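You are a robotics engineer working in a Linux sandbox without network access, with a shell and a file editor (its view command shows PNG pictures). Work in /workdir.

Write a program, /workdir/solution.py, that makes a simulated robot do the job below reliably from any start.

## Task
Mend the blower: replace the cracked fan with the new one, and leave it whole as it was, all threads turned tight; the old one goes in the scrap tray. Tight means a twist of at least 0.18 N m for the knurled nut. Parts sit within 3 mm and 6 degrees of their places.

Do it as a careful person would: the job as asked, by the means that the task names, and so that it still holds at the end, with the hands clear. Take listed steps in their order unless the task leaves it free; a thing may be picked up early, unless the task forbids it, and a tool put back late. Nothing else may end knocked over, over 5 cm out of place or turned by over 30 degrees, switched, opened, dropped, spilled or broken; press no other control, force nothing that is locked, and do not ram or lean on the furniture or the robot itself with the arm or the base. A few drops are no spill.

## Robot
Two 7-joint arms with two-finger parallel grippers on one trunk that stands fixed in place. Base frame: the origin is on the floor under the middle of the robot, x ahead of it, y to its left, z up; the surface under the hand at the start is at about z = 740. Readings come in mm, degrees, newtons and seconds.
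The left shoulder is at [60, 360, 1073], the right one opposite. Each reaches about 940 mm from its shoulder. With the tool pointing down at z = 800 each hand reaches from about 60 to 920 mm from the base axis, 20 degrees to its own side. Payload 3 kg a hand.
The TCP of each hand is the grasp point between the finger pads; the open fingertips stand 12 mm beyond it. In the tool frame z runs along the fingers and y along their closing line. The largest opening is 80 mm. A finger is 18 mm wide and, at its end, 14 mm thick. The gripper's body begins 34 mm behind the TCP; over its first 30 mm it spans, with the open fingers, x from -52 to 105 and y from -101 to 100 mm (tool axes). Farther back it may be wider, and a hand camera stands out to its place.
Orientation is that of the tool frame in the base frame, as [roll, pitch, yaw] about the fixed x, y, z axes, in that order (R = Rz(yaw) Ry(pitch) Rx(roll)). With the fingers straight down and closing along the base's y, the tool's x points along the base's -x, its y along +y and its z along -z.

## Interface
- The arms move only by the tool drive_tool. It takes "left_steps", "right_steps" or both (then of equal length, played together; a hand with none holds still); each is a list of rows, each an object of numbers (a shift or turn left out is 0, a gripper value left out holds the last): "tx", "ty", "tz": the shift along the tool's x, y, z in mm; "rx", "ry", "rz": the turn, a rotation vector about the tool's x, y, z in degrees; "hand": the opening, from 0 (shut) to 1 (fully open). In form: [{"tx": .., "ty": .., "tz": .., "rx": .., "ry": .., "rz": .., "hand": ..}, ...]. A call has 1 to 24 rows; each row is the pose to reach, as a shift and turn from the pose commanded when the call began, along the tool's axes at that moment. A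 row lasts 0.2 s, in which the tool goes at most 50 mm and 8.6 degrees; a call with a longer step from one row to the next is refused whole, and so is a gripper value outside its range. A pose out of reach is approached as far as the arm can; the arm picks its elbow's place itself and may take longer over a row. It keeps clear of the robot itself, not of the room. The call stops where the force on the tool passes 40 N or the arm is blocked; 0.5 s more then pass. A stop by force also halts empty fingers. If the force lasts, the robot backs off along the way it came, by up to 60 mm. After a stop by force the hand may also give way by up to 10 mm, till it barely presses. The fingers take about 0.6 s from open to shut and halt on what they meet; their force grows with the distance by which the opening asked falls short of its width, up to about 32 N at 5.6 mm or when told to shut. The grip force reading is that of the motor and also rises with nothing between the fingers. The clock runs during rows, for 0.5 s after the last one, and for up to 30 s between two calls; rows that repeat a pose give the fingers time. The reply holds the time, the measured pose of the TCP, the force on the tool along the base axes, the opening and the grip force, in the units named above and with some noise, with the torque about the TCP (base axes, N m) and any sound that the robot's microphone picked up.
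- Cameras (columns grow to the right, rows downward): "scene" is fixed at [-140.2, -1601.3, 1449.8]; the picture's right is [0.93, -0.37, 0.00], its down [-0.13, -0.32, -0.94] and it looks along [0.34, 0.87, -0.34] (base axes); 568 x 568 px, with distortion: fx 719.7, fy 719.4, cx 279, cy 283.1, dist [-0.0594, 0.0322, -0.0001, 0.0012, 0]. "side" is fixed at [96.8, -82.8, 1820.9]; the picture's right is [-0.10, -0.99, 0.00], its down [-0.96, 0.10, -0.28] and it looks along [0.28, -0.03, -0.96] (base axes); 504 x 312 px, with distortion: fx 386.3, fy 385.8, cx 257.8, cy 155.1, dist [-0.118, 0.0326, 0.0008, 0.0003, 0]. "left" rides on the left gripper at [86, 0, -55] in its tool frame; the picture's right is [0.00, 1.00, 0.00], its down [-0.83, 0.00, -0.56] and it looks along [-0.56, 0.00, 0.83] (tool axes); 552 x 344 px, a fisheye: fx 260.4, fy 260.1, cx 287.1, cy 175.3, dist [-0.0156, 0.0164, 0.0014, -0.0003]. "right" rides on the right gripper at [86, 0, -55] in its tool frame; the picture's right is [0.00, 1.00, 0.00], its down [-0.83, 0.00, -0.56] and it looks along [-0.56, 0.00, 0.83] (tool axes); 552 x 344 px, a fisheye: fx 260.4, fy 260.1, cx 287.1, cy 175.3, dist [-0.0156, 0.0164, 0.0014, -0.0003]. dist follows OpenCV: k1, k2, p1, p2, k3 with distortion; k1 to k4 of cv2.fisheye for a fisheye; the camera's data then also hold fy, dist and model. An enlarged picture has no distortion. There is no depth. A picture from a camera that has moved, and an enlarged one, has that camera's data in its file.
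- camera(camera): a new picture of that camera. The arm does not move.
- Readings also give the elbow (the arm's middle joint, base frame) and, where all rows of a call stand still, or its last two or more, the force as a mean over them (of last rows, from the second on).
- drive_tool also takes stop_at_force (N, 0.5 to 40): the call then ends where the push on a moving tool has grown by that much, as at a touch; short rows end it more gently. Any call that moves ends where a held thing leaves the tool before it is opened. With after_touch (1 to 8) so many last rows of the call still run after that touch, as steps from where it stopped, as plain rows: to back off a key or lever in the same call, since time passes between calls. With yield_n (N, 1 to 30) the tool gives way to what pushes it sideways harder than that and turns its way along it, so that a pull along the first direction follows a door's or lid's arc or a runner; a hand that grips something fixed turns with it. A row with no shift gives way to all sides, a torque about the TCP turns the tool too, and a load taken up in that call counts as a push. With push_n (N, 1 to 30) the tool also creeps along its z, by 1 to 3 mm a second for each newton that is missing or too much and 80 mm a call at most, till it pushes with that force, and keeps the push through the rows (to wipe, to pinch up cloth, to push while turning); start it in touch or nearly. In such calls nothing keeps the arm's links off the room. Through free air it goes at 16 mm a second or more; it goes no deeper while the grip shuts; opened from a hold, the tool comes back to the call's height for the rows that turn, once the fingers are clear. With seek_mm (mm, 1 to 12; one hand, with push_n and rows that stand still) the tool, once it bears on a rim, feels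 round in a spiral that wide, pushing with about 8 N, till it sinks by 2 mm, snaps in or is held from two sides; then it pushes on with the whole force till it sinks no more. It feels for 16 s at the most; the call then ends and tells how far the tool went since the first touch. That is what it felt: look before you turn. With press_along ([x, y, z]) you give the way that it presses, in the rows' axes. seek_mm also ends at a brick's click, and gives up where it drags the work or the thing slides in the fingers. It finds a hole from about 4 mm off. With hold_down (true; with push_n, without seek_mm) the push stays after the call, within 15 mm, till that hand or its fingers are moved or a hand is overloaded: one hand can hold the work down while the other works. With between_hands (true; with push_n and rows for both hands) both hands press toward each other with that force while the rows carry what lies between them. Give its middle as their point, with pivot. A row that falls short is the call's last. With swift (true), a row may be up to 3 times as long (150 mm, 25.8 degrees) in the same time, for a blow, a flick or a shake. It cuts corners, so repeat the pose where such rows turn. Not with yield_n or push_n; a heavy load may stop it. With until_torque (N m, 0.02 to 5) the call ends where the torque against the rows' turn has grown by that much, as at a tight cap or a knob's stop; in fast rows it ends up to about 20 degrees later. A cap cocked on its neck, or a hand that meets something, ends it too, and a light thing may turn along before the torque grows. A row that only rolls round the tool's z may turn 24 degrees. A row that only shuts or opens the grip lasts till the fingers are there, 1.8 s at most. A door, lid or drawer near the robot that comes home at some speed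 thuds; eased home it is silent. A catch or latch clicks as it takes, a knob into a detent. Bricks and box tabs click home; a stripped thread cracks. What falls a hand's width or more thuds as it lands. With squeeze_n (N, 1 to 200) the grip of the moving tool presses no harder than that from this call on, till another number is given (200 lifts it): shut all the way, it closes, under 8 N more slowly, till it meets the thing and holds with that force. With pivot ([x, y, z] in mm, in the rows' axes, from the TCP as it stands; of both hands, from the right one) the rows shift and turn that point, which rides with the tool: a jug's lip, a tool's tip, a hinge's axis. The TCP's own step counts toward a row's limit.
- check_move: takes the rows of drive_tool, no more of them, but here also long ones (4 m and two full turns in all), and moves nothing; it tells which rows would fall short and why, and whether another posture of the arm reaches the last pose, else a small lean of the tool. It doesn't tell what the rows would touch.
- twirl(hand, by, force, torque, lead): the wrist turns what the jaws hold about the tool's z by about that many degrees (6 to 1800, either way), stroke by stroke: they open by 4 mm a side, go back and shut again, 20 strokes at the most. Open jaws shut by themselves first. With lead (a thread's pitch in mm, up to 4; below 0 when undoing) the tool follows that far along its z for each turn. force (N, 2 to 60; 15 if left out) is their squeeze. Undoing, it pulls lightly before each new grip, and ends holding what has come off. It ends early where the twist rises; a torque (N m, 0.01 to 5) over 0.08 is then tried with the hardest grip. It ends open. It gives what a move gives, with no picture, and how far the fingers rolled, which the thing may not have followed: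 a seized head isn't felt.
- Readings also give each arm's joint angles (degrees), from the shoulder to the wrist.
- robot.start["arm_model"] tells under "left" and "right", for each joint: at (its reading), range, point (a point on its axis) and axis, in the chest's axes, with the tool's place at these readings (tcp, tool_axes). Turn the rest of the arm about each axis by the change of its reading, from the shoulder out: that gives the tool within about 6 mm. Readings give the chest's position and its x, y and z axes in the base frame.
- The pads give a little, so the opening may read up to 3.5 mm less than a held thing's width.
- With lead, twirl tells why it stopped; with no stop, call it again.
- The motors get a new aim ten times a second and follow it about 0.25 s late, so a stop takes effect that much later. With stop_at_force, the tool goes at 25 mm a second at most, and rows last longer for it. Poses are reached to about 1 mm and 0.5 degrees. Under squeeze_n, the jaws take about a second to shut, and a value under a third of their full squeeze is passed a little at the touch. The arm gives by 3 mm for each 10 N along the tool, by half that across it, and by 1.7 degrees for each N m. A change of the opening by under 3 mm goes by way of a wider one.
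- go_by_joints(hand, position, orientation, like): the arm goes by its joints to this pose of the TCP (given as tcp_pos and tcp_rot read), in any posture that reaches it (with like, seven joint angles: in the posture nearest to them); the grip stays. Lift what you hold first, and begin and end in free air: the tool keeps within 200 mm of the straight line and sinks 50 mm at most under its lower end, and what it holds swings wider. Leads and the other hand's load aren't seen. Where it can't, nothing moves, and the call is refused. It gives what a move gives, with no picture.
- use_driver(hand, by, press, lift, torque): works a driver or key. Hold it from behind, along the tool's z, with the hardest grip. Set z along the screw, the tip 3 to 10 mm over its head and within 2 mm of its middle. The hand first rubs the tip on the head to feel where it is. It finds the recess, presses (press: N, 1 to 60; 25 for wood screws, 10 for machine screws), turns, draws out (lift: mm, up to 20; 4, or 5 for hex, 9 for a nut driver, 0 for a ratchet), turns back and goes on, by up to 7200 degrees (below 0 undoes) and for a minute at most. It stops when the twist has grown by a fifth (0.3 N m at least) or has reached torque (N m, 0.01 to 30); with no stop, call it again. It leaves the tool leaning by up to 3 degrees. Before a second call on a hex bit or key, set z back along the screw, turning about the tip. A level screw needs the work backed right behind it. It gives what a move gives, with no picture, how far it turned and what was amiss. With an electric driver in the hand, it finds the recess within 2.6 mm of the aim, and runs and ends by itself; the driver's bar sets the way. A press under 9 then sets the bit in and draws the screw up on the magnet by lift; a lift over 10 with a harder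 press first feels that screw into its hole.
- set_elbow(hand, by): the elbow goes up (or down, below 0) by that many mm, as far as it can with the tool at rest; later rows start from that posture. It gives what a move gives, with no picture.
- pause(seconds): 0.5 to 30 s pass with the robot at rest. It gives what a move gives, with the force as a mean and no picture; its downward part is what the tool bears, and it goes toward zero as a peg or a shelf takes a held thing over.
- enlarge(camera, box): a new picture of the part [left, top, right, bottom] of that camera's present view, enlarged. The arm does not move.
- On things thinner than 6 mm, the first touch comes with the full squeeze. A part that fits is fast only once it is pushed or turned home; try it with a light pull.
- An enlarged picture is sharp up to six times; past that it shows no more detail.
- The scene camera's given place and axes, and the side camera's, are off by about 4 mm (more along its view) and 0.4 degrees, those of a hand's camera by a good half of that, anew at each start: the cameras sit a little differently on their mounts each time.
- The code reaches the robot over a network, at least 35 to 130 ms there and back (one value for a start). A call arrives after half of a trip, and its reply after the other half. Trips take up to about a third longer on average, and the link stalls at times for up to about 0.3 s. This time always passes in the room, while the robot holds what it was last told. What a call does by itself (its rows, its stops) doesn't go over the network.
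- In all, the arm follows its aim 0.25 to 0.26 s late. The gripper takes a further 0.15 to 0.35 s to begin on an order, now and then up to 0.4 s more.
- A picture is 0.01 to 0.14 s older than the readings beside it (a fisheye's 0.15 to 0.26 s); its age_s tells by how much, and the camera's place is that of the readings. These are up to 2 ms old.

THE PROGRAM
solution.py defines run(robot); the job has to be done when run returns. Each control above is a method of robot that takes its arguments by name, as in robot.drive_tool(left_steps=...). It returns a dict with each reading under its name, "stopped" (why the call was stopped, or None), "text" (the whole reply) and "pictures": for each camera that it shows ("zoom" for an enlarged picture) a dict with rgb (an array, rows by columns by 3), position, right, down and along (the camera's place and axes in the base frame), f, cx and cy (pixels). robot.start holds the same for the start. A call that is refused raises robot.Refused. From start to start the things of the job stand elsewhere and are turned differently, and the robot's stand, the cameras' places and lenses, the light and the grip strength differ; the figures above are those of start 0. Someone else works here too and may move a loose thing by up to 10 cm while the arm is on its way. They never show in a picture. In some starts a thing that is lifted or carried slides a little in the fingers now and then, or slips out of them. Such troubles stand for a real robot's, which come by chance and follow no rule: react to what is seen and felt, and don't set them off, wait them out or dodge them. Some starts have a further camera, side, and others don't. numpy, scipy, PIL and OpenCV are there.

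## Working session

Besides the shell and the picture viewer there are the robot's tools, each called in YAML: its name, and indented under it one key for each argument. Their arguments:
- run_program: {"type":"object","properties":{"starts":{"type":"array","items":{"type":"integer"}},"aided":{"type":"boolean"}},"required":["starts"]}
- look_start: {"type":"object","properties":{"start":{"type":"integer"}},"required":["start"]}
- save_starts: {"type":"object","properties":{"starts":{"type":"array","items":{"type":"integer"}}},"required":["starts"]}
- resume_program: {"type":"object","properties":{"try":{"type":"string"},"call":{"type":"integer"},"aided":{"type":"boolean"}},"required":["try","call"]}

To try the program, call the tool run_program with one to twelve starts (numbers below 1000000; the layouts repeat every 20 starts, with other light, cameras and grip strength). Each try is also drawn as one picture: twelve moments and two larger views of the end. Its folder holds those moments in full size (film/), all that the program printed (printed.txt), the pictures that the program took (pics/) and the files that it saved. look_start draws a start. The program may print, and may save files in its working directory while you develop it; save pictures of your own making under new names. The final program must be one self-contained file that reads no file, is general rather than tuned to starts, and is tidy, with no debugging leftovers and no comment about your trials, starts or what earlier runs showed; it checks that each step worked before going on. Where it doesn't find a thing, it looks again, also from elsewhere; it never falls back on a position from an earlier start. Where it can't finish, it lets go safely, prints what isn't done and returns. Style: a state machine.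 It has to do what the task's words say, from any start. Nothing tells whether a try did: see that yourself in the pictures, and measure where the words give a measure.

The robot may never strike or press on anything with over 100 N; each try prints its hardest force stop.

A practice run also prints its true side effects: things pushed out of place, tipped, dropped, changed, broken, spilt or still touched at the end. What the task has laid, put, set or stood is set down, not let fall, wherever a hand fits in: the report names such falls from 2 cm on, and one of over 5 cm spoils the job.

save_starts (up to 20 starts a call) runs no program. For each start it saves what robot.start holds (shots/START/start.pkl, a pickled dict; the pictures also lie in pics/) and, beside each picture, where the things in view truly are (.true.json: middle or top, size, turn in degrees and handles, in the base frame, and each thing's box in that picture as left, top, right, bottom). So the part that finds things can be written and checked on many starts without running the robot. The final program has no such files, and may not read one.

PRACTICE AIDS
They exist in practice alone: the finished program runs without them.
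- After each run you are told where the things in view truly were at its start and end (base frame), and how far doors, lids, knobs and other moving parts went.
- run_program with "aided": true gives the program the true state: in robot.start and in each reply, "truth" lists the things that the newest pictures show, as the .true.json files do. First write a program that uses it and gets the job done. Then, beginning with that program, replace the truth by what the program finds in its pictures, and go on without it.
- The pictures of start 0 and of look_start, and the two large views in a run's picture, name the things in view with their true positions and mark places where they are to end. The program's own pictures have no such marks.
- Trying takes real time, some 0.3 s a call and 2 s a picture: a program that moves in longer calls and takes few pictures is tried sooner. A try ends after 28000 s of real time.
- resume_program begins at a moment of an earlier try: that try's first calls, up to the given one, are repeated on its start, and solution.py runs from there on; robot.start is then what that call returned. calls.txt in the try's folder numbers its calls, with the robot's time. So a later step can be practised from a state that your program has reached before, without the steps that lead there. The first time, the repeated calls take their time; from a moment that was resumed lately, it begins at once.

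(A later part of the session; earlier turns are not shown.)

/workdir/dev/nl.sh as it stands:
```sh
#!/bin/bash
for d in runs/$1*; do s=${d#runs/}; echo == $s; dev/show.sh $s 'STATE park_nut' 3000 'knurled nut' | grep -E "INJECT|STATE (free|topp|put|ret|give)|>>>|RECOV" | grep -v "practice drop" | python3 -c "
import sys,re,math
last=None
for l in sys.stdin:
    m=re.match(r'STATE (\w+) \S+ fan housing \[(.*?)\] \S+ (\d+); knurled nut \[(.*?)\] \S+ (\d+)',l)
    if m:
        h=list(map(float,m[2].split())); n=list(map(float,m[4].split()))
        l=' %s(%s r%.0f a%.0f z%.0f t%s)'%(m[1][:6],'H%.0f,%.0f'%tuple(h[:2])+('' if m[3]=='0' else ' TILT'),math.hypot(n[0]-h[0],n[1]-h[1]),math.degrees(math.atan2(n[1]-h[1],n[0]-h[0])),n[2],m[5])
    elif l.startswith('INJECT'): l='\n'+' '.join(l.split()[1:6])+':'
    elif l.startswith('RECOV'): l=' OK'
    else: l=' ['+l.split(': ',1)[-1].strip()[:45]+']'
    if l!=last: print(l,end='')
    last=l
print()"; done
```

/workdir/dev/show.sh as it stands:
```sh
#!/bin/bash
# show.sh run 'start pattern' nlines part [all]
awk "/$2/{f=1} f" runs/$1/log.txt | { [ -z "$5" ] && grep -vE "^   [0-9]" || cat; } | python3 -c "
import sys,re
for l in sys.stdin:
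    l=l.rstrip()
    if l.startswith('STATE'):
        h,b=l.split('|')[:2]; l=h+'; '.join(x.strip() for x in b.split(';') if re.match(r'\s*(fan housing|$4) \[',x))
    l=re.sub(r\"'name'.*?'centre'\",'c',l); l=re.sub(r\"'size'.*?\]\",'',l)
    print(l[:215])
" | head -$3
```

run_program:
  starts: [169,170,171,172,173,174,175,176]
  aided: true

```text
start 169: the program ran to its end; ended at 546 s after 352 calls; force stops 0; side effects: fu nut on the floor; picture: runs/031_start169/film.png
truly, at the start (base frame, mm): fan housing middle [411.0, -46.0, 796.0], turned -107.0 degrees; fan middle [461.0, 323.0, 758.0], turned -152.0 degrees; knurled nut middle [411.0, -46.0, 839.0], turned -107.0 degrees; fan guard middle [411.0, -46.0, 858.0], turned -107.0 degrees; cracked fan middle [406.0, -47.0, 814.0], turned -107.0 degrees; scrap top [398.0, -344.0, 744.0], turned -66.0 degrees; scrap tray middle [398.0, -344.0, 755.0], turned -66.0 degrees; leaflet middle [715.0, -1.0, 873.0], turned -99.0 degrees
truly, at the end (base frame, mm): fan housing middle [389.0, -19.0, 796.0], turned -104.0 degrees; fan middle [461.0, 323.0, 758.0], turned -152.0 degrees; knurled nut middle [152.0, -220.0, 14.0], turned -24.0 degrees; fan guard middle [605.0, 505.0, 754.0], turned -107.0 degrees; cracked fan middle [384.0, -20.0, 814.0], turned -104.0 degrees; scrap top [398.0, -344.0, 744.0], turned -66.0 degrees; scrap tray middle [398.0, -344.0, 755.0], turned -66.0 degrees
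Could not lay the nut aside: practice drop.
Not done: lay the nut aside; take the cracked fan out; lay the cracked fan in the scrap tray; pick up the new fan; bring the new fan to the shaft; slide the new fan home; pick up the nut; bring the nut to the shaft; start the nut on its thread; run the nut down; tighten the nut; pick up the guard; bring the guard to the housing; press the guard on.

start 170: the program ran to its end; ended at 504 s after 346 calls; force stops 0; side effects: none; picture: runs/031_start170/film.png
truly, at the start (base frame, mm): fan housing middle [412.0, -124.0, 796.0], turned -87.0 degrees; fan middle [521.0, 149.0, 758.0], turned 88.0 degrees; knurled nut middle [412.0, -124.0, 839.0], turned -87.0 degrees; fan guard middle [412.0, -124.0, 858.0], turned -87.0 degrees; cracked fan middle [408.0, -126.0, 814.0], turned -87.0 degrees; scrap top [410.0, -491.0, 744.0], turned -114.0 degrees; scrap tray middle [410.0, -491.0, 755.0], turned -114.0 degrees; leaflet middle [724.0, -255.0, 873.0], turned -103.0 degrees
truly, at the end (base frame, mm): fan housing middle [415.0, -119.0, 796.0], turned -89.0 degrees; fan middle [521.0, 149.0, 758.0], turned 88.0 degrees; knurled nut middle [289.0, -659.0, 747.0], turned -156.0 degrees; fan guard middle [391.0, 354.0, 754.0], turned -87.0 degrees; cracked fan middle [412.0, -123.0, 814.0], turned -59.0 degrees; scrap top [410.0, -491.0, 744.0], turned -114.0 degrees; leaflet middle [724.0, -255.0, 873.0], turned -103.0 degrees; scrap tray middle [410.0, -491.0, 755.0], turned -114.0 degrees
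Could not lay the nut aside: practice drop.
Could not lay the nut aside (1): the fingers met something over the nut.
Could not lay the nut aside (1): practice drop.
Could not lay the nut aside (2): practice drop.

start 171: the program ran to its end; ended at 597 s after 412 calls; force stops 0; side effects: fu nut was dropped, not set down; picture: runs/031_start171/film.png
truly, at the start (base frame, mm): fan housing middle [441.0, -37.0, 796.0], turned -93.0 degrees; fan middle [417.0, 242.0, 758.0], turned 14.0 degrees; knurled nut middle [441.0, -37.0, 839.0], turned -93.0 degrees; fan guard middle [441.0, -37.0, 858.0], turned -93.0 degrees; cracked fan middle [436.0, -40.0, 814.0], turned -93.0 degrees; scrap top [408.0, -332.0, 744.0], turned -94.0 degrees; leaflet middle [731.0, -66.0, 873.0], turned -99.0 degrees; scrap tray middle [408.0, -332.0, 755.0], turned -94.0 degrees
truly, at the end (base frame, mm): fan housing middle [436.0, -41.0, 796.0], turned -91.0 degrees; fan middle [417.0, 242.0, 758.0], turned 14.0 degrees; knurled nut middle [354.0, -519.0, 747.0], turned -90.0 degrees; fan guard middle [600.0, 395.0, 754.0], turned -96.0 degrees; cracked fan middle [431.0, -44.0, 814.0], turned -83.0 degrees; scrap top [408.0, -332.0, 744.0], turned -94.0 degrees; leaflet middle [731.0, -66.0, 873.0], turned -99.0 degrees; scrap tray middle [408.0, -332.0, 755.0], turned -94.0 degrees
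Could not lay the nut aside: practice drop.
Could not lay the nut aside (1): practice drop.
Could not lay the nut aside (2): practice drop.

start 172: the program ran to its end; ended at 523 s after 394 calls; force stops 0; side effects: none; picture: runs/031_start172/film.png
truly, at the start (base frame, mm): fan housing middle [448.0, -40.0, 796.0], turned -90.0 degrees; fan middle [602.0, 271.0, 758.0], turned -109.0 degrees; knurled nut middle [448.0, -40.0, 839.0], turned -90.0 degrees; fan guard middle [448.0, -40.0, 858.0], turned -90.0 degrees; cracked fan middle [443.0, -42.0, 814.0], turned -90.0 degrees; scrap top [412.0, -332.0, 744.0], turned -92.0 degrees; scrap tray middle [412.0, -332.0, 755.0], turned -92.0 degrees; leaflet middle [706.0, -96.0, 873.0], turned -95.0 degrees
truly, at the end (base frame, mm): fan housing middle [427.0, -63.0, 796.0], turned -90.0 degrees; fan middle [602.0, 271.0, 758.0], turned -109.0 degrees; knurled nut middle [436.0, 114.0, 754.0], turned -145.0 degrees; fan guard middle [375.0, 211.0, 754.0], turned -89.0 degrees; cracked fan middle [429.0, -58.0, 814.0], turned 127.0 degrees; scrap top [412.0, -332.0, 744.0], turned -92.0 degrees; scrap tray middle [412.0, -332.0, 755.0], turned -92.0 degrees
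Could not lay the nut aside: practice drop.
Could not lay the nut aside (1): practice drop.
Could not lay the nut aside (1): there is no room for the hand.
Could not lay the nut aside (1): there is no room for the hand.
Could not lay the nut aside (1): there is no room for the hand.
Could not lay the nut aside (1): there is no room for the hand.
Not done: lay the nut aside (1); take the cracked fan out; lay the cracked fan in the scrap tray; pick up the new fan; bring the new fan to the shaft; slide the new fan home; pick up the nut; bring the nut to the shaft; start the nut on its thread; run the nut down; tighten the nut; pick up the guard; bring the guard to the housing; press the guard on.

start 173: the program ran to its end; ended at 519 s after 364 calls; force stops 0; side effects: none; picture: runs/031_start173/film.png
truly, at the start (base frame, mm): fan housing middle [547.0, -16.0, 796.0], turned -77.0 degrees; fan middle [504.0, 293.0, 758.0], turned -116.0 degrees; knurled nut middle [547.0, -16.0, 839.0], turned -77.0 degrees; fan guard middle [547.0, -16.0, 858.0], turned -77.0 degrees; cracked fan middle [543.0, -19.0, 814.0], turned -77.0 degrees; scrap top [490.0, -367.0, 744.0], turned -68.0 degrees; leaflet middle [831.0, -10.0, 873.0], turned -96.0 degrees; scrap tray middle [490.0, -367.0, 755.0], turned -68.0 degrees
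truly, at the end (base frame, mm): fan housing middle [533.0, -39.0, 796.0], turned -77.0 degrees; fan middle [504.0, 293.0, 758.0], turned -116.0 degrees; knurled nut middle [486.0, 113.0, 747.0], turned -129.0 degrees; fan guard middle [651.0, 460.0, 754.0], turned -77.0 degrees; cracked fan middle [528.0, -36.0, 814.0], turned -142.0 degrees; scrap top [490.0, -367.0, 744.0], turned -68.0 degrees; scrap tray middle [490.0, -367.0, 755.0], turned -68.0 degrees
Could not lay the nut aside: practice drop.
Could not lay the nut aside (1): practice drop.
Could not lay the nut aside (1): there is no room for the hand.
Could not lay the nut aside (1): there is no room for the hand.
Could not lay the nut aside (1): there is no room for the hand.
Could not lay the nut aside (1): there is no room for the hand.
Not done: lay the nut aside (1); take the cracked fan out; lay the cracked fan in the scrap tray; pick up the new fan; bring the new fan to the shaft; slide the new fan home; pick up the nut; bring the nut to the shaft; start the nut on its thread; run the nut down; tighten the nut; pick up the guard; bring the guard to the housing; press the guard on.

start 174: the program ran to its end; ended at 844 s after 631 calls; force stops 0; side effects: none; picture: runs/031_start174/film.png
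truly, at the start (base frame, mm): fan housing middle [494.0, 74.0, 796.0], turned -48.0 degrees; fan middle [589.0, 406.0, 758.0], turned -71.0 degrees; knurled nut middle [494.0, 74.0, 839.0], turned -48.0 degrees; fan guard middle [494.0, 74.0, 858.0], turned -48.0 degrees; cracked fan middle [492.0, 69.0, 814.0], turned -48.0 degrees; scrap top [651.0, -246.0, 744.0], turned -88.0 degrees; scrap tray middle [651.0, -246.0, 755.0], turned -88.0 degrees
truly, at the end (base frame, mm): fan housing middle [491.0, 78.0, 796.0], turned -46.0 degrees; fan middle [589.0, 406.0, 758.0], turned -71.0 degrees; knurled nut middle [385.0, -89.0, 747.0], turned -1.0 degrees; fan guard middle [452.0, 560.0, 754.0], turned -49.0 degrees; cracked fan middle [486.0, 81.0, 814.0], turned -146.0 degrees; scrap top [651.0, -246.0, 744.0], turned -88.0 degrees; scrap tray middle [651.0, -246.0, 755.0], turned -88.0 degrees; leaflet middle [865.0, 172.0, 873.0], turned -88.0 degrees
Could not lay the nut aside: practice drop.
Could not lay the nut aside (1): practice drop.
Could not lay the nut aside (2): practice drop.

start 175: the program ran to its end; ended at 482 s after 326 calls; force stops 0; side effects: none; picture: runs/031_start175/film.png
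truly, at the start (base frame, mm): fan housing middle [458.0, -130.0, 796.0], turned -122.0 degrees; fan middle [649.0, 138.0, 758.0], turned -147.0 degrees; knurled nut middle [458.0, -130.0, 839.0], turned -122.0 degrees; fan guard middle [458.0, -130.0, 858.0], turned -122.0 degrees; cracked fan middle [453.0, -130.0, 814.0], turned -122.0 degrees; scrap top [499.0, -477.0, 744.0], turned -105.0 degrees; scrap tray middle [499.0, -477.0, 755.0], turned -105.0 degrees; leaflet middle [793.0, -241.0, 873.0], turned -101.0 degrees
truly, at the end (base frame, mm): fan housing middle [460.0, -126.0, 796.0], turned -121.0 degrees; fan middle [649.0, 138.0, 758.0], turned -147.0 degrees; knurled nut middle [339.0, -641.0, 747.0], turned 81.0 degrees; fan guard middle [409.0, 145.0, 754.0], turned -122.0 degrees; cracked fan middle [454.0, -126.0, 814.0], turned -118.0 degrees; scrap top [499.0, -477.0, 744.0], turned -105.0 degrees; leaflet middle [798.0, -241.0, 873.0], turned -100.0 degrees; scrap tray middle [499.0, -477.0, 755.0], turned -105.0 degrees
Could not lay the nut aside: practice drop.
Could not lay the nut aside (1): practice drop.
Could not lay the nut aside (2): practice drop.

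start 176: the program ran to its end; ended at 500 s after 366 calls; force stops 0; side effects: none; picture: runs/031_start176/film.png
truly, at the start (base frame, mm): fan housing middle [440.0, 54.0, 796.0], turned -115.0 degrees; fan middle [630.0, 321.0, 758.0], turned -72.0 degrees; knurled nut middle [440.0, 54.0, 839.0], turned -115.0 degrees; fan guard middle [440.0, 54.0, 858.0], turned -115.0 degrees; cracked fan middle [435.0, 54.0, 814.0], turned -115.0 degrees; scrap top [462.0, -263.0, 744.0], turned -115.0 degrees; leaflet middle [760.0, -21.0, 873.0], turned -85.0 degrees; scrap tray middle [462.0, -263.0, 755.0], turned -115.0 degrees
truly, at the end (base frame, mm): fan housing middle [419.0, 36.0, 796.0], turned -113.0 degrees; fan middle [630.0, 321.0, 758.0], turned -72.0 degrees; knurled nut middle [469.0, 181.0, 747.0], turned -150.0 degrees; fan guard middle [404.0, 390.0, 754.0], turned -117.0 degrees; cracked fan middle [419.0, 42.0, 814.0], turned 149.0 degrees; scrap top [462.0, -263.0, 744.0], turned -115.0 degrees; scrap tray middle [462.0, -263.0, 755.0], turned -115.0 degrees
Could not lay the nut aside: practice drop.
Not done: lay the nut aside; take the cracked fan out; lay the cracked fan in the scrap tray; pick up the new fan; bring the new fan to the shaft; slide the new fan home; pick up the nut; bring the nut to the shaft; start the nut on its thread; run the nut down; tighten the nut; pick up the guard; bring the guard to the housing; press the guard on.
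```

```bash
cd /workdir; dev/nl.sh 031
```

```text
== 031_start169

== 031_start170

== 031_start171

== 031_start172

== 031_start173

== 031_start174

== 031_start175

== 031_start176
```

```bash
cd /workdir; ls; wc -l src/*.py; cat build.sh; ls runs | tail -5; cat dev/nl.sh; cat dev/show.sh
```

```text
__pycache__
build.sh
dev
pics
runs
shots
solution.py
src
start0
   88 src/a_head.py
  302 src/b_vision.py
  275 src/c_arm.py
  664 src/d_job.py
 1329 total
#!/bin/bash
# build.sh [extra files...]  -> solution.py
cd /workdir; cat src/a_head.py src/b_vision.py src/c_arm.py src/d_job.py "$@" > solution.py; python3 -m py_compile solution.py && wc -l solution.py
031_start172
031_start173
031_start174
031_start175
031_start176
#!/bin/bash
for d in runs/$1*; do s=${d#runs/}; echo == $s; dev/show.sh $s 'STATE park_nut' 3000 'knurled nut' | grep -E "INJECT|STATE (free|topp|put|ret|give)|>>>|RECOV" | grep -v "practice drop" | python3 -c "
import sys,re,math
last=None
for l in sys.stdin:
    m=re.match(r'STATE (\w+) \S+ fan housing \[(.*?)\] \S+ (\d+); knurled nut \[(.*?)\] \S+ (\d+)',l)
    if m:
        h=list(map(float,m[2].split())); n=list(map(float,m[4].split()))
        l=' %s(%s r%.0f a%.0f z%.0f t%s)'%(m[1][:6],'H%.0f,%.0f'%tuple(h[:2])+('' if m[3]=='0' else ' TILT'),math.hypot(n[0]-h[0],n[1]-h[1]),math.degrees(math.atan2(n[1]-h[1],n[0]-h[0])),n[2],m[5])
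    elif l.startswith('INJECT'): l='\n'+' '.join(l.split()[1:6])+':'
    elif l.startswith('RECOV'): l=' OK'
    else: l=' ['+l.split(': ',1)[-1].strip()[:45]+']'
    if l!=last: print(l,end='')
    last=l
print()"; done
#!/bin/bash
# show.sh run 'start pattern' nlines part [all]
awk "/$2/{f=1} f" runs/$1/log.txt | { [ -z "$5" ] && grep -vE "^   [0-9]" || cat; } | python3 -c "
import sys,re
for l in sys.stdin:
    l=l.rstrip()
    if l.startswith('STATE'):
        h,b=l.split('|')[:2]; l=h+'; '.join(x.strip() for x in b.split(';') if re.match(r'\s*(fan housing|$4) \[',x))
    l=re.sub(r\"'name'.*?'centre'\",'c',l); l=re.sub(r\"'size'.*?\]\",'',l)
    print(l[:215])
" | head -$3
```

```bash
cd /workdir; cat src/a_head.py src/b_vision.py
```

```text
"""Mend the blower: exchange its cracked fan for the new one.

The left hand takes the guard and the new fan, the right hand the nut and the
cracked fan. Everything is found with the hand cameras. Lengths are in mm,
angles in degrees, places in the base frame.
"""
import math
from collections import Counter, namedtuple

import cv2
import numpy as np
from scipy import ndimage, optimize, signal
from scipy.spatial.transform import Rotation

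UP = np.array([0.0, 0.0, 1.0])
BENCH_Z = 740.0
BASE_Z = BENCH_Z + 6.0
BASE_SIDE = 200.0
RIM_Z = BENCH_Z + 112.0
TRAY_FLOOR_Z = BENCH_Z + 4.0
TRAY_RIM_Z = BENCH_Z + 30.0
TRAY_SIDE = 220.0

# A round part is placed by the middle of its top face.
#   circles: its edges as (radius, height over the top), the plainest first
#   seat:    height of its top on the blower
#   grip:    height of the TCP over its top when it is held
#   width:   diameter where it is held
Shape = namedtuple('Shape', 'name circles radius height seat grip width')

HOUSING = Shape('housing', ((91.6, 0), (87.8, 0)), 100.0, 112.0, RIM_Z, None, None)
GUARD = Shape('guard', (*((radius, -16.6) for radius in (96.5, 87.15, 73.25, 70.75, 56.25, 53.75, 39.25, 36.75)),
                        (18.9, 0)), 97.0, 29.0, RIM_Z + 20.0, -1.2, 42.0)
NUT = Shape('nut', ((14.4, 0), (5.25, 0), (4.25, -1.0)), 15.0, 14.0, RIM_Z - 6.0, 0.7, 29.0)
NEW_FAN = Shape('new fan', ((20.5, 0), (5.5, 0), (4.2, -1.3)), 82.0, 36.0, RIM_Z - 20.0, 0.0, 41.0)
OLD_FAN = NEW_FAN._replace(name='cracked fan')

Pose = namedtuple('Pose', 'top axis support')


class Trouble(Exception):
    """A step has not worked."""


def turned(axis, angle):
    return Rotation.from_euler(axis, angle, degrees=True).as_matrix()


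def heading(angle):
    """The level direction at this angle from the base's x."""
    return turned('z', angle)[:, 0]


def wrapped(angle, period=360.0):
    return (angle + period / 2) % period - period / 2


def at_height(point, z):
    return np.array([point[0], point[1], z], float)


def apart(a, b):
    """Level distance between two points."""
    return math.hypot(a[0] - b[0], a[1] - b[1])


def angle_between(a, b):
    return math.degrees(math.acos(min(1.0, float(np.dot(a, b)))))


def likeliest(poses):
    return max(poses, key=lambda pose: pose.support)


def frame_about(axis):
    """The least turn that takes the vertical to this axis."""
    hinge = np.cross(UP, axis)
    return Rotation.from_rotvec(hinge / np.sinc(math.acos(min(1.0, axis[2])) / math.pi)).as_matrix()


def axes_about(axis, step, rings):
    """Directions a step apart, on so many rings about an axis."""
    axes = []
    for tilt in range(0, step * rings + 1, step):
        count = max(1, round(360 * math.sin(math.radians(tilt)) / step))
        axes += [frame_about(axis) @ turned('yz', (tilt, 360 * k / count)) @ UP for k in range(count)]
    return axes


# ---------------------------------------------------------------- pictures

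class View:
    """A picture of a hand camera, with the tool's pose and opening at that time.

    `mount` corrects the camera's given place: a shift and a turn in tool axes.
    """

    def __init__(self, picture, tcp, tool, opening, mount):
        self.picture, self.tcp, self.tool, self.opening, self.mount = picture, tcp, tool, opening, mount
        self.image = picture['rgb'].astype(np.float32)

    def project(self, points, mount=None):
        mount = self.mount if mount is None else mount
        lens = self.picture
        axes = np.array([lens['right'], lens['down'], lens['along']]).T
        axes = Rotation.from_rotvec(self.tool @ mount[3:], degrees=True).as_matrix() @ axes
        x, y, z = np.moveaxis((points - lens['position'] - self.tool @ mount[:3]) @ axes, -1, 0)
        if lens.get('model') == 'fisheye':
            off_axis = np.hypot(x, y) + 1e-9
            angle = np.arctan2(off_axis, z)
            scale = angle * np.polyval([*lens['dist'][::-1], 1.0], angle ** 2) / off_axis
        else:
            scale = 1.0 / np.maximum(z, 1e-3)
        return np.stack([lens['cx'] + lens['f'] * scale * x,
                         lens['cy'] + lens.get('fy', lens['f']) * scale * y], -1)

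    def sample(self, points):
        """Colours at a 2-d array of points, and which of them the picture shows."""
        pixels = self.project(points).astype(np.float32)
        colours = cv2.remap(self.image, pixels[..., 0], pixels[..., 1], cv2.INTER_LINEAR)
        rows, columns = self.image.shape[:2]
        inside = ((pixels > 1) & (pixels < (columns - 2, rows - 2))).all(-1)
        return colours, inside

    def clear_of_hand(self, points):
        """Which points neither the fingers nor the gripper's body hide."""
        eye = (np.array(self.picture['position']) - self.tcp) @ self.tool
        ray = (points - self.picture['position']) @ self.tool
        crossing = eye + ray * ((12.0 - eye[0]) / np.minimum(ray[..., :1], -1e-6))
        beside, behind = np.abs(crossing[..., 1]), crossing[..., 2]
        return (behind > 18) | ((beside < self.opening / 2 - 8) & (behind > -22))

    def shades(self, points):
        """The logarithms of the colours at points, and which of them are in plain view."""
        colours, inside = self.sample(points)
        return np.log(colours + 2), inside & self.clear_of_hand(points) & (colours.max(-1) > 12)

    def bench_shade(self):
        """Whatever the camera's colour cast, the bench is the least red of the bright things that lie before it."""
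        shades, seen = self.shades(plane(np.array([520.0, np.clip(self.tcp[1], -400, 400), BENCH_Z]), 300.0, 8.0))
        shades = shades[seen & (shades.max(-1) > math.log(42))]
        if len(shades) < 100:
            raise Trouble('the bench is not in view')
        warm = shades[:, 0] - shades[:, 1]
        return np.median(shades[warm < np.percentile(warm, 15) + 0.08], 0)

    def tints(self, points):
        """Masks of the colours in the job, judged against the bench's green."""
        shades, seen = self.shades(points)
        red, green, blue = np.moveaxis(shades - self.bench_shade(), -1, 0)
        warm, cool = red - green, blue - green
        masks = {'green': (np.abs(warm) < 0.16) & (np.abs(cool) < 0.13),
                 'white': (warm > 0.18) & (warm < 0.55) & (cool > -0.05) & (green > 0.15),
                 'tan': (warm > 0.25) & (warm < 0.65) & (cool < -0.08) & (cool > -0.5),
                 'brass': (warm > 0.25) & (cool < -0.3),
                 'red': (warm > 0.7) & (cool > -0.25)}
        return {'seen': seen, **{name: mask & seen for name, mask in masks.items()}}


def square(half, cell):
    """x and y of the cells of a square about the origin."""
    steps = np.arange(-math.ceil(half / cell), math.ceil(half / cell) + 1) * cell
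    return np.meshgrid(steps, steps, indexing='ij')


def plane(origin, half, cell, axis=UP):
    """Points of a square about origin, at right angles to axis."""
    x, y = square(half, cell)
    frame = frame_about(axis)
    return origin + x[..., None] * frame[:, 0] + y[..., None] * frame[:, 1]


def outside_square(x, y, side, turn):
    """How far points lie outside a turned square about the origin."""
    spun = (x + 1j * y) * np.exp(-1j * math.radians(turn))
    return np.maximum(np.abs(spun.real), np.abs(spun.imag)) - side / 2


def correlate(field, kernel):
    return signal.fftconvolve(field, kernel[::-1, ::-1], 'same')


def peak(scores, points, origin, reach):
    """The best score within reach of origin, and its index."""
    scores = np.where(np.linalg.norm(points - origin, axis=-1) <= reach, scores, -np.inf)
    index = np.unravel_index(np.argmax(scores), scores.shape)
    return float(scores[index]), index


def edge_field(view, points):
    """The edges on a square of points, each as its direction doubled."""
    colours, inside = view.sample(points)
    shades = cv2.GaussianBlur(np.log(colours + 15), (0, 0), 0.7)
    slope = np.gradient(shades, axis=0) + 1j * np.gradient(shades, axis=1)
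    edges = (slope ** 2).sum(-1) / ((np.abs(slope) ** 2).sum(-1) + 0.03 ** 2)
    return edges * ndimage.binary_erosion(inside, iterations=3)


def vote_circles(views, shape, top, axis, reach, cell):
    """Where, within reach of top and in its plane, edges run as the shape's circles do."""
    level = shape.circles[0][1]
    radii = [radius for radius, height in shape.circles if height == level]
    origin = top + level * axis
    points = plane(origin, reach + max(radii) + 4 * cell, cell, axis)
    edges = sum(edge_field(view, points) for view in views) / len(views)
    x, y = square(max(radii) + 3 * cell, cell)
    rings = sum(np.exp(-((np.hypot(x, y) - radius) / cell) ** 2) / math.sqrt(radius) for radius in radii)
    votes = correlate(edges, rings / rings.sum() * np.exp(-2j * np.arctan2(y, x))).real
    score, index = peak(votes, points, origin, reach)
    return Pose(points[index] - level * axis, axis, score)


def find_askew(views, shape, middle, reach, others):
    """A part that may lie at any height and tilt; others are the tops of parts not to be taken for it.

    Each view makes its own guesses, and all views together choose among them.
    """
    cell = 3.6 if shape.circles[0][0] > 50 else 1.8

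    def votes(voters, top, axes, rises, within, grain):
        return [vote_circles(voters, shape, top + rise * axis, axis, within, grain) for rise in rises for axis in axes]

    def refined(voters, pose, rises, within, tilt_step=6, rings=1):
        return likeliest(votes(voters, pose.top, axes_about(pose.axis, tilt_step, rings), rises, within, cell / 2))

    def first(count, poses):
        return sorted(poses, key=lambda pose: -pose.support)[:count]

    def possible(view, pose):
        pixel = view.project(pose.top)
        return (BENCH_Z + 5 < pose.top[2] < RIM_Z + 60
                and all(np.linalg.norm(view.project(other) - pixel) > 20 for other in others))

    guesses = []
    for view in views:
        rough = votes([view], middle, axes_about(UP, 15, 4), range(-100, 101, 20), reach, cell)
        rough = first(25, [pose for pose in rough if possible(view, pose)])
        guesses += first(5, [refined([view], pose, (-7, 0, 7), 12.0) for pose in rough])
    poses = [refined(views, pose, range(-16, 17, 4), 20.0) for pose in guesses]
    return refined(views, likeliest(poses), (-2, 0, 2), 4.0, 3, 2) if poses else Pose(middle, UP, 0.0)


def circle_points(shape, top, axis):
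    """Points all round the shape's circles, and the outward direction at each."""
    frame = frame_about(axis)
    points, outward = [], []
    for radius, height in shape.circles:
        angles = np.linspace(0, 2 * math.pi, round(16 * math.sqrt(radius)), endpoint=False)
        outward.append(np.outer(np.cos(angles), frame[:, 0]) + np.outer(np.sin(angles), frame[:, 1]))
        points.append(top + height * axis + radius * outward[-1])
    return np.concatenate(points), np.concatenate(outward)


def trace_edges(view, points, outward, window):
    """The edge nearest to each point: its pixel, the mm per pixel across it, and whether there is one."""
    step = window / 10
    offsets = np.arange(-13, 14) * step
    colours, inside = view.sample(points[:, None] + offsets[:, None] * outward[:, None])
    slope = np.linalg.norm(ndimage.gaussian_filter1d(colours, 1.5, axis=1, order=1), axis=-1)
    crest = (slope >= np.roll(slope, 1, 1)) & (slope > np.roll(slope, -1, 1)) & (np.abs(offsets) <= window)
    merit = crest * slope * np.exp(-(offsets / window) ** 2)
    best = np.clip(merit.argmax(1), 1, len(offsets) - 2)
    before, height, after = (slope[np.arange(len(points)), best + k] for k in (-1, 0, 1))
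    between = np.clip(0.5 * (after - before) / np.maximum(2 * height - before - after, 1e-9), -0.5, 0.5)
    edge = points + (offsets[best] + step * between)[:, None] * outward
    pixels = view.project(edge)
    along = view.project(edge + 0.1 * np.cross(np.cross(outward[0], outward[1]), outward)) - pixels
    across = along[:, ::-1] * (1, -1)
    across /= ((view.project(edge + 0.1 * outward) - pixels) * across).sum(1, keepdims=True) / 0.1
    found = inside.all(1) & crest.any(1) & (height > 0.3) & (height > 1.5 * np.median(slope, 1))
    return pixels, across, found


def fit_circles(views, shape, pose, slack, calibrate=False):
    """Refine a pose on the edges in the views.

    slack is how far it may be off: sideways, in height and in tilt. With
    calibrate the camera's mount is refined too, for which the views must differ.
    """
    sideways, height, tilt = slack
    spread = np.array([sideways, sideways, height, tilt, tilt] + [3.0 * calibrate] * 3 + [0.3 * calibrate] * 3)
    free = spread > 0
    mount, first_mount = views[0].mount, views[0].mount.copy()

    def unpack(values):
        change = np.zeros(11)
        change[free] = values * spread[free]
        axis = Rotation.from_rotvec([*change[3:5], 0], degrees=True).apply(pose.axis)
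        return pose.top + change[:3], axis, first_mount + change[5:]

    def misses(values, traces):
        top, axis, trial_mount = unpack(values)
        points = circle_points(shape, top, axis)[0]
        return np.concatenate([((pixels - view.project(points, trial_mount)) * across).sum(1)[found]
                               for view, (pixels, across, found) in zip(views, traces)])

    def cost(values, traces):
        miss = misses(values, traces) / 0.3
        weight = math.sqrt(60.0 * len(views) / max(len(miss), 1))
        return np.concatenate([weight * np.sign(miss) * np.sqrt(np.log1p(miss ** 2)), values])

    values = np.zeros(free.sum())
    for window in (1.6, 1.1, 0.8):
        top, axis, mount[:] = unpack(values)
        points, outward = circle_points(shape, top, axis)
        traces = [trace_edges(view, points, outward, window) for view in views]
        values = optimize.least_squares(cost, values, args=(traces,), x_scale='jac', ftol=1e-4).x
    top, axis, mount[:] = unpack(values)
    return Pose(top, axis, (np.abs(misses(values, traces)) < 0.35).sum() / (len(points) * len(views)))


def blade_waves(mask, cell):
    """How strongly a mask repeats three times round each cell; the phase gives the blades' turn."""
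    x, y = square(75, cell)
    band = (np.hypot(x, y) > 30) & (np.hypot(x, y) < 70)
    return correlate(mask.astype(float), band * np.exp(3j * np.arctan2(y, x)) / band.sum())


def find_fan(view, tint, top, reach):
    """A three-bladed thing of this tint: its pose, and the turn of its blades."""
    cell = 2.5
    blades = top - 24.0 * UP
    points = plane(blades, reach + 110, cell)
    tints = view.tints(points)
    radius = np.hypot(*square(105, cell))
    hub, around = radius < 18, (radius > 90) & (radius < 105)
    own = tints[tint]
    ground = tints['green'] if tint == 'white' else tints['seen'] & ~own
    contrast = own.astype(float) - ground
    waves = blade_waves(contrast, cell)
    scores = (np.abs(waves) + 0.15 * correlate(contrast, hub / hub.sum())
              - 0.3 * correlate(contrast, around / around.sum()))
    score, index = peak(scores, points, blades, reach)
    return Pose(at_height(points[index], top[2]), UP, score), math.degrees(np.angle(waves[index])) / 3


def find_nut(views, top, reach):
    """A brass patch of the nut's size: its pose, and the level direction in which it is narrowest."""
    cell = 1.5
    middle = top - NUT.height / 2 * UP
    points = plane(middle, reach + 35, cell)
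    brass = np.mean([view.tints(points)['brass'] for view in views], 0)
    x, y = square(32, cell)
    radius = np.hypot(x, y)
    inner, outer = radius < 15, (radius > 24) & (radius < 32)
    score, index = peak(correlate(brass, inner / inner.sum() - outer / outer.sum()), points, middle, reach)
    stretch = correlate(brass, (radius < 24) * (x + 1j * y) ** 2)[index]
    return Pose(at_height(points[index], top[2]), UP, score), heading(np.angle(-stretch, deg=True) / 2)


def find_loose_nut(views, near, reach):
    """The place, at any height, where the views agree best on a brass patch, taken for a nut on its edge."""
    patches = [find_nut(views, at_height(near, z), reach) for z in np.arange(BENCH_Z + 20, RIM_Z + 15, 10)]
    pose, axis = max(patches, key=lambda patch: patch[0].support)
    return pose._replace(axis=axis)


def find_base(view, middle):
    """The four directions in which the edges of the blower's square base face."""
    cell = 1.5
    edges = edge_field(view, plane(at_height(middle, BASE_Z), 0.7 * BASE_SIDE, cell))
    x, y = square(0.7 * BASE_SIDE, cell)

    def votes(turn):
        spun = (x + 1j * y) * np.exp(-1j * math.radians(turn))
        across, along = np.abs(spun.real) - BASE_SIDE / 2, np.abs(spun.imag) - BASE_SIDE / 2
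        sides = ((np.abs(across) < 2) & (along < 0)).astype(float) - ((np.abs(along) < 2) & (across < 0))
        return (sides * edges * np.exp(-2j * math.radians(turn))).sum().real

    first = max(range(90), key=votes)
    return [heading(first + 90 * k) for k in range(4)]


def find_tray(view, near, reach):
    """The red square of the scrap tray: the middle of its rim, and its turn."""
    cell = 3.0
    near = at_height(near, TRAY_RIM_Z)
    points = plane(near, reach + TRAY_SIDE, cell)
    tints = view.tints(points)
    contrast = tints['red'].astype(float) - tints['green']
    x, y = square(0.8 * TRAY_SIDE, cell)
    best = (-np.inf, None, None)
    for turn in range(0, 90, 5):
        out = outside_square(x, y, TRAY_SIDE, turn)
        kernel = (out < 0).astype(float) - ((out >= 0) & (out < 15))
        score, index = peak(correlate(contrast, kernel / np.abs(kernel).sum()), points, near, reach)
        if score > best[0]:
            best = (score, points[index], turn)
    return Pose(best[1], UP, best[0]), best[2]
```

```bash
cd /workdir; cat src/c_arm.py
```

```text
# ---------------------------------------------------------------- arms

class Part:
    """What is known of a part: its top and axis as last seen, and its turn (while held, against the hand)."""

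    def __init__(self, shape):
        self.shape, self.top, self.axis, self.turn = shape, None, UP, 0.0

    def place(self, top, axis=UP):
        self.top, self.axis = np.array(top, float), axis

    @property
    def tilt(self):
        return angle_between(self.axis, UP)

    @property
    def depth(self):
        """How far it reaches under its top, at the most."""
        return self.shape.height + self.shape.radius * math.sin(math.radians(self.tilt))

    @property
    def lies_flat(self):
        """On the bench or in the tray."""
        return self.tilt < 4 and self.top[2] < TRAY_FLOOR_Z + self.shape.height + 5


class Link:
    """The robot and its newest readings."""

    def __init__(self, robot):
        self.robot, self.readings = robot, robot.start

    def act(self, control, **arguments):
        try:
            self.readings = getattr(self.robot, control)(**arguments)
        except self.robot.Refused as refusal:
            raise Trouble(f'{control} was refused: {refusal}') from refusal
        return self.readings


def tool_axes(yaw, pitch):
    """The tool pointing down, turned by yaw and leaning about its closing line by pitch."""
    return turned('z', yaw) @ np.diag([-1.0, 1.0, -1.0]) @ turned('y', pitch)


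class Arm:
    """One arm with its gripper and camera. Yaw counts on past a half turn, as the wrist does."""

    REACH = (305.0, 740.0)

    def __init__(self, link, side):
        self.link, self.side = link, side
        self.sign = 1 if side == 'left' else -1
        self.shoulder = np.array([60.0, 360.0 * self.sign, 1073.0])
        self.mount, self.calibrated = np.zeros(6), False
        self.full_view = None
        self.held, self.hold = None, np.zeros(3)

    def reading(self, name):
        return self.link.readings[f'{self.side}_{name}']

    @property
    def tcp(self):
        return np.array(self.reading('tcp_pos'), float)

    @property
    def axes(self):
        return turned('xyz', self.reading('tcp_rot'))

    @property
    def opening(self):
        return self.reading('gripper_width')

    @property
    def pitch(self):
        return math.degrees(math.atan2(self.axes[2, 0], -self.axes[2, 2]))

    @property
    def yaw(self):
        roughly = self.bearing(self.tcp) + self.sign * self.reading('joint angles')[6]
        return roughly + wrapped(math.degrees(math.atan2(-self.axes[0, 1], self.axes[1, 1])) - roughly)

    @property
    def held_top(self):
        return self.tcp + self.axes @ self.hold

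    def within_reach(self, place):
        """The place itself, or the nearest one at its height that the hand gets to with ease."""
        way = (place - self.shoulder) * (1, 1, 0)
        length = np.linalg.norm(way)
        return place + way * (np.clip(length, *self.REACH) / length - 1)

    def bearing(self, place):
        return math.degrees(math.atan2(place[1] - self.shoulder[1], place[0] - self.shoulder[0]))

    def yaw_range(self, place):
        """The yaws that the wrist takes with ease at a place."""
        middle = self.bearing(place) - 45.0 * self.sign
        return middle - 145.0, middle + 145.0

    def drive(self, rows, **options):
        """Play rows; tells whether they ran to their end."""
        start = self.tcp
        reply = self.link.act('drive_tool', **{f'{self.side}_steps': rows}, **options)
        if self.held and self.opening < self.held.shape.width - 12:
            part = self.forget_hold()
            part.place(self.tcp + (start - self.tcp) * 80 / max(apart(start, self.tcp), 160))
            raise Trouble(f'the {part.shape.name} has left the fingers')
        return not reply['stopped']

    def follow(self, poses, opening=None, **options):
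        """Pass through (place, axes) poses, a row each."""
        place, axes = self.tcp, self.axes
        for first in range(0, len(poses), 24):
            rows = []
            for target, target_axes in poses[first:first + 24]:
                shift = axes.T @ (target - place)
                turn = Rotation.from_matrix(axes.T @ target_axes).as_rotvec(degrees=True)
                rows.append(dict(zip(('tx', 'ty', 'tz', 'rx', 'ry', 'rz'), map(float, (*shift, *turn)))))
            if opening is not None:
                rows[0]['hand'] = opening / 80.0
            if not self.drive(rows, **options):
                return False
            place, axes = target, target_axes
        return True

    def move(self, to, yaw=None, pitch=0.0, pace=30.0, opening=None):
        """Go straight to a pose through free air, starting and ending softly."""
        start, first_yaw, first_pitch = self.tcp, self.yaw, self.pitch
        yaw = first_yaw if yaw is None else yaw
        count = math.ceil(max(np.linalg.norm(to - start) / pace,
                              math.hypot(yaw - first_yaw, pitch - first_pitch) / 5.5, 0.1))
        shares = [t * t * (3 - 2 * t) for t in np.arange(1, count + 1) / count]
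        poses = [(start + share * (to - start), tool_axes(first_yaw + share * (yaw - first_yaw),
                                                          first_pitch + share * (pitch - first_pitch)))
                 for share in shares]
        if not self.follow(poses + poses[-1:] * (1 < count < 24), opening):
            raise Trouble(f"the {self.side} hand was stopped: {self.link.readings['stopped']}")
        if np.linalg.norm(self.tcp - to) > 12 or abs(self.yaw - yaw) > 6:
            raise Trouble(f'the {self.side} hand fell short of its aim')

    def settle(self, to, yaw=None, pitch=0.0, within=0.7):
        """Move, then correct what is left over."""
        yaw = self.yaw if yaw is None else yaw
        for _ in range(5):
            if np.linalg.norm(self.tcp - to) < within and math.hypot(self.yaw - yaw, self.pitch - pitch) < 1.0:
                break
            self.move(to, yaw, pitch, pace=15.0)

    def feel(self, shift, force, pace=2.5):
        """Shift slowly; tells whether that force was met on the way."""
        count = math.ceil(np.linalg.norm(shift) / pace + 1e-6)
        poses = [(self.tcp + shift * k / count, self.axes) for k in range(1, count + 1)]
        return not self.follow(poses, stop_at_force=force)

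    def roll(self, yaw, rise=0.0, pace=23.0, **options):
        """Turn about the tool's own axis; tells whether it went all the way."""
        by = self.yaw - yaw
        count = min(24, max(1, math.ceil(abs(by) / pace)))
        return self.drive([{'rz': by * k / count, 'tz': -rise * k / count} for k in range(1, count + 1)], **options)

    def swing(self, yaw, pace):
        """Make the most of a long turn on the spot, where the wrist alone can."""
        yaw = float(np.clip(yaw, *self.yaw_range(self.tcp)))
        if abs(yaw - self.yaw) > 40 and abs(self.pitch) < 2:
            self.roll(yaw, pace=pace)

    def grip(self, part):
        self.drive([{'hand': 0.0}])
        if abs(self.opening - part.shape.width) > 3.5:
            width = self.opening
            self.release(part.shape.width + 18)
            raise Trouble(f'the fingers shut to {width:.0f} mm, which is not the {part.shape.name}')
        self.held, self.hold = part, np.array([0.0, 0.0, part.shape.grip])
        part.turn -= self.yaw

    def forget_hold(self):
        part, self.held = self.held, None
        part.turn += self.yaw
        return part

    def release(self, opening):
        if self.held:
            self.forget_hold()
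        self.drive([{'hand': opening / 80.0}])

    def look(self):
        picture = self.link.robot.camera(camera=self.side)['pictures'][self.side]
        self.full_view = View(picture, self.tcp, self.axes, self.opening, self.mount)
        return self.full_view

    def look_closely(self, middle, radius):
        """An enlarged view of a level disc."""
        known = self.full_view
        angles = np.linspace(0, 2 * math.pi, 24)
        outline = middle + radius * np.stack([np.cos(angles), np.sin(angles), 0 * angles], 1)
        pixels = known.project(known.tcp + (outline - self.tcp) @ self.axes @ known.tool.T)
        centre, half = (pixels.min(0) + pixels.max(0)) / 2, max(np.ptp(pixels, axis=0).max() / 2, 45)
        size = np.array(known.image.shape[1::-1])
        low, high = np.clip(centre - half, 0, size - 40), np.clip(centre + half, 40, size)
        picture = self.link.robot.enlarge(camera=self.side, box=[int(v) for v in (*low, *high)])['pictures']['zoom']
        return View(picture, self.tcp, self.axes, self.opening, self.mount)


# ---------------------------------------------------------------- bench

class BenchMap:
    """Free bench and tall things on it, from views taken high above."""

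    CELL = 5.0

    def __init__(self, views, blower, fan, tray, tray_turn):
        x, y = np.meshgrid(np.arange(100, 1050, self.CELL), np.arange(-850, 850, self.CELL), indexing='ij')
        self.points = np.stack([x, y, np.full_like(x, BENCH_Z)], -1)
        tints = [view.tints(self.points) for view in views]
        green = ndimage.binary_opening(np.any([tint['green'] for tint in tints], 0), iterations=2)
        patches, _ = ndimage.label(green)
        free = patches == 1 + np.argmax(np.bincount(patches.ravel())[1:])
        free |= ndimage.binary_closing(free)
        bench = cv2.fillConvexPoly(np.zeros(free.shape, np.uint8), cv2.convexHull(np.argwhere(free)[:, ::-1]), 1) > 0
        tall = bench & ~free & ~ndimage.binary_dilation(np.any([tint['red'] for tint in tints], 0), iterations=2)
        tall &= (self.distance(blower) > 150) & (self.distance(fan) > 100)
        self.from_tray_wall = np.abs(outside_square(x - tray[0], y - tray[1], TRAY_SIDE, tray_turn))
        self.room = self.CELL * ndimage.distance_transform_edt(free)
        self.headroom = self.CELL * ndimage.distance_transform_edt(~ndimage.binary_opening(tall, iterations=4))

    def distance(self, place):
        return np.linalg.norm(self.points[..., :2] - place[:2], axis=-1)

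    def read(self, field, places):
        cells = np.rint((places[..., :2] - self.points[0, 0, :2]) / self.CELL).astype(int)
        return field[tuple(np.moveaxis(np.clip(cells, 0, np.array(field.shape) - 1), -1, 0))]

    def way_width(self, start, end):
        """How near a straight way comes to anything tall but the blower."""
        return self.read(self.headroom, np.linspace(start, end, 25)).min(0)

    def best_stance(self, arm, place, blower, axis=UP, pitches=(0,)):
        """The yaw and pitch at which a hand at this place is clear of things, and lies best along an axis."""
        corners = np.array([(x, y, -34.0) for x in np.linspace(-55, 130, 9) for y in np.linspace(-101, 101, 9)])

        def clearance(stance):
            body = place + corners @ tool_axes(*stance).T
            beside, over = np.linalg.norm((body - blower)[:, :2], axis=1) - HOUSING.radius, body[:, 2] - RIM_Z
            return min(self.read(self.headroom, body).min(), np.maximum(beside, 8 * over).min(),
                       8 * (body[:, 2].min() - TRAY_FLOOR_Z - NEW_FAN.height), 25.0)

        def merit(stance):
            axes = tool_axes(*stance)
            finger_room = self.read(self.from_tray_wall, place + np.outer((-38, -22, 22, 38), axes[:, 1])).min()
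            return (10 * clearance(stance) + 8 * min(finger_room, 20) * (place[2] < TRAY_RIM_Z - 5)
                    - np.abs(axis @ axes) @ (250, 500, 0) - 0.2 * abs(stance[0]))

        low, high = arm.yaw_range(place)
        best = max(((yaw, pitch) for yaw in range(-270, 271, 15) if low <= yaw <= high for pitch in pitches), key=merit)
        if clearance(best) < -8:
            raise Trouble('there is no room for the hand')
        return best

    def free_spot(self, arm, radius, blower, avoid):
        """A place near the blower where this arm can lay down a thing, and pick it up again."""
        from_blower, from_shoulder = self.distance(blower), self.distance(arm.shoulder)
        margins = [3 * (self.room - radius - 40), self.headroom - 170, 2 * (from_blower - 250),
                   self.way_width(np.broadcast_to(blower, self.points.shape), self.points) - 150,
                   5 * (arm.REACH[1] - from_shoulder), 10 * (from_shoulder - arm.REACH[0] - 25),
                   2 * (self.points[..., 0] - 280),
                   arm.sign * (self.points[..., 1] - blower[1]) - 60]
        margins += [self.distance(middle) - radius - keep for middle, keep in avoid]
        merit = 8 * sum(np.minimum(margin, 0) for margin in margins) - from_blower
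        index = np.unravel_index(np.argmax(merit), merit.shape)
        if self.room[index] < radius + 5:
            raise Trouble('there is no free place on the bench')
        return self.points[index]
```

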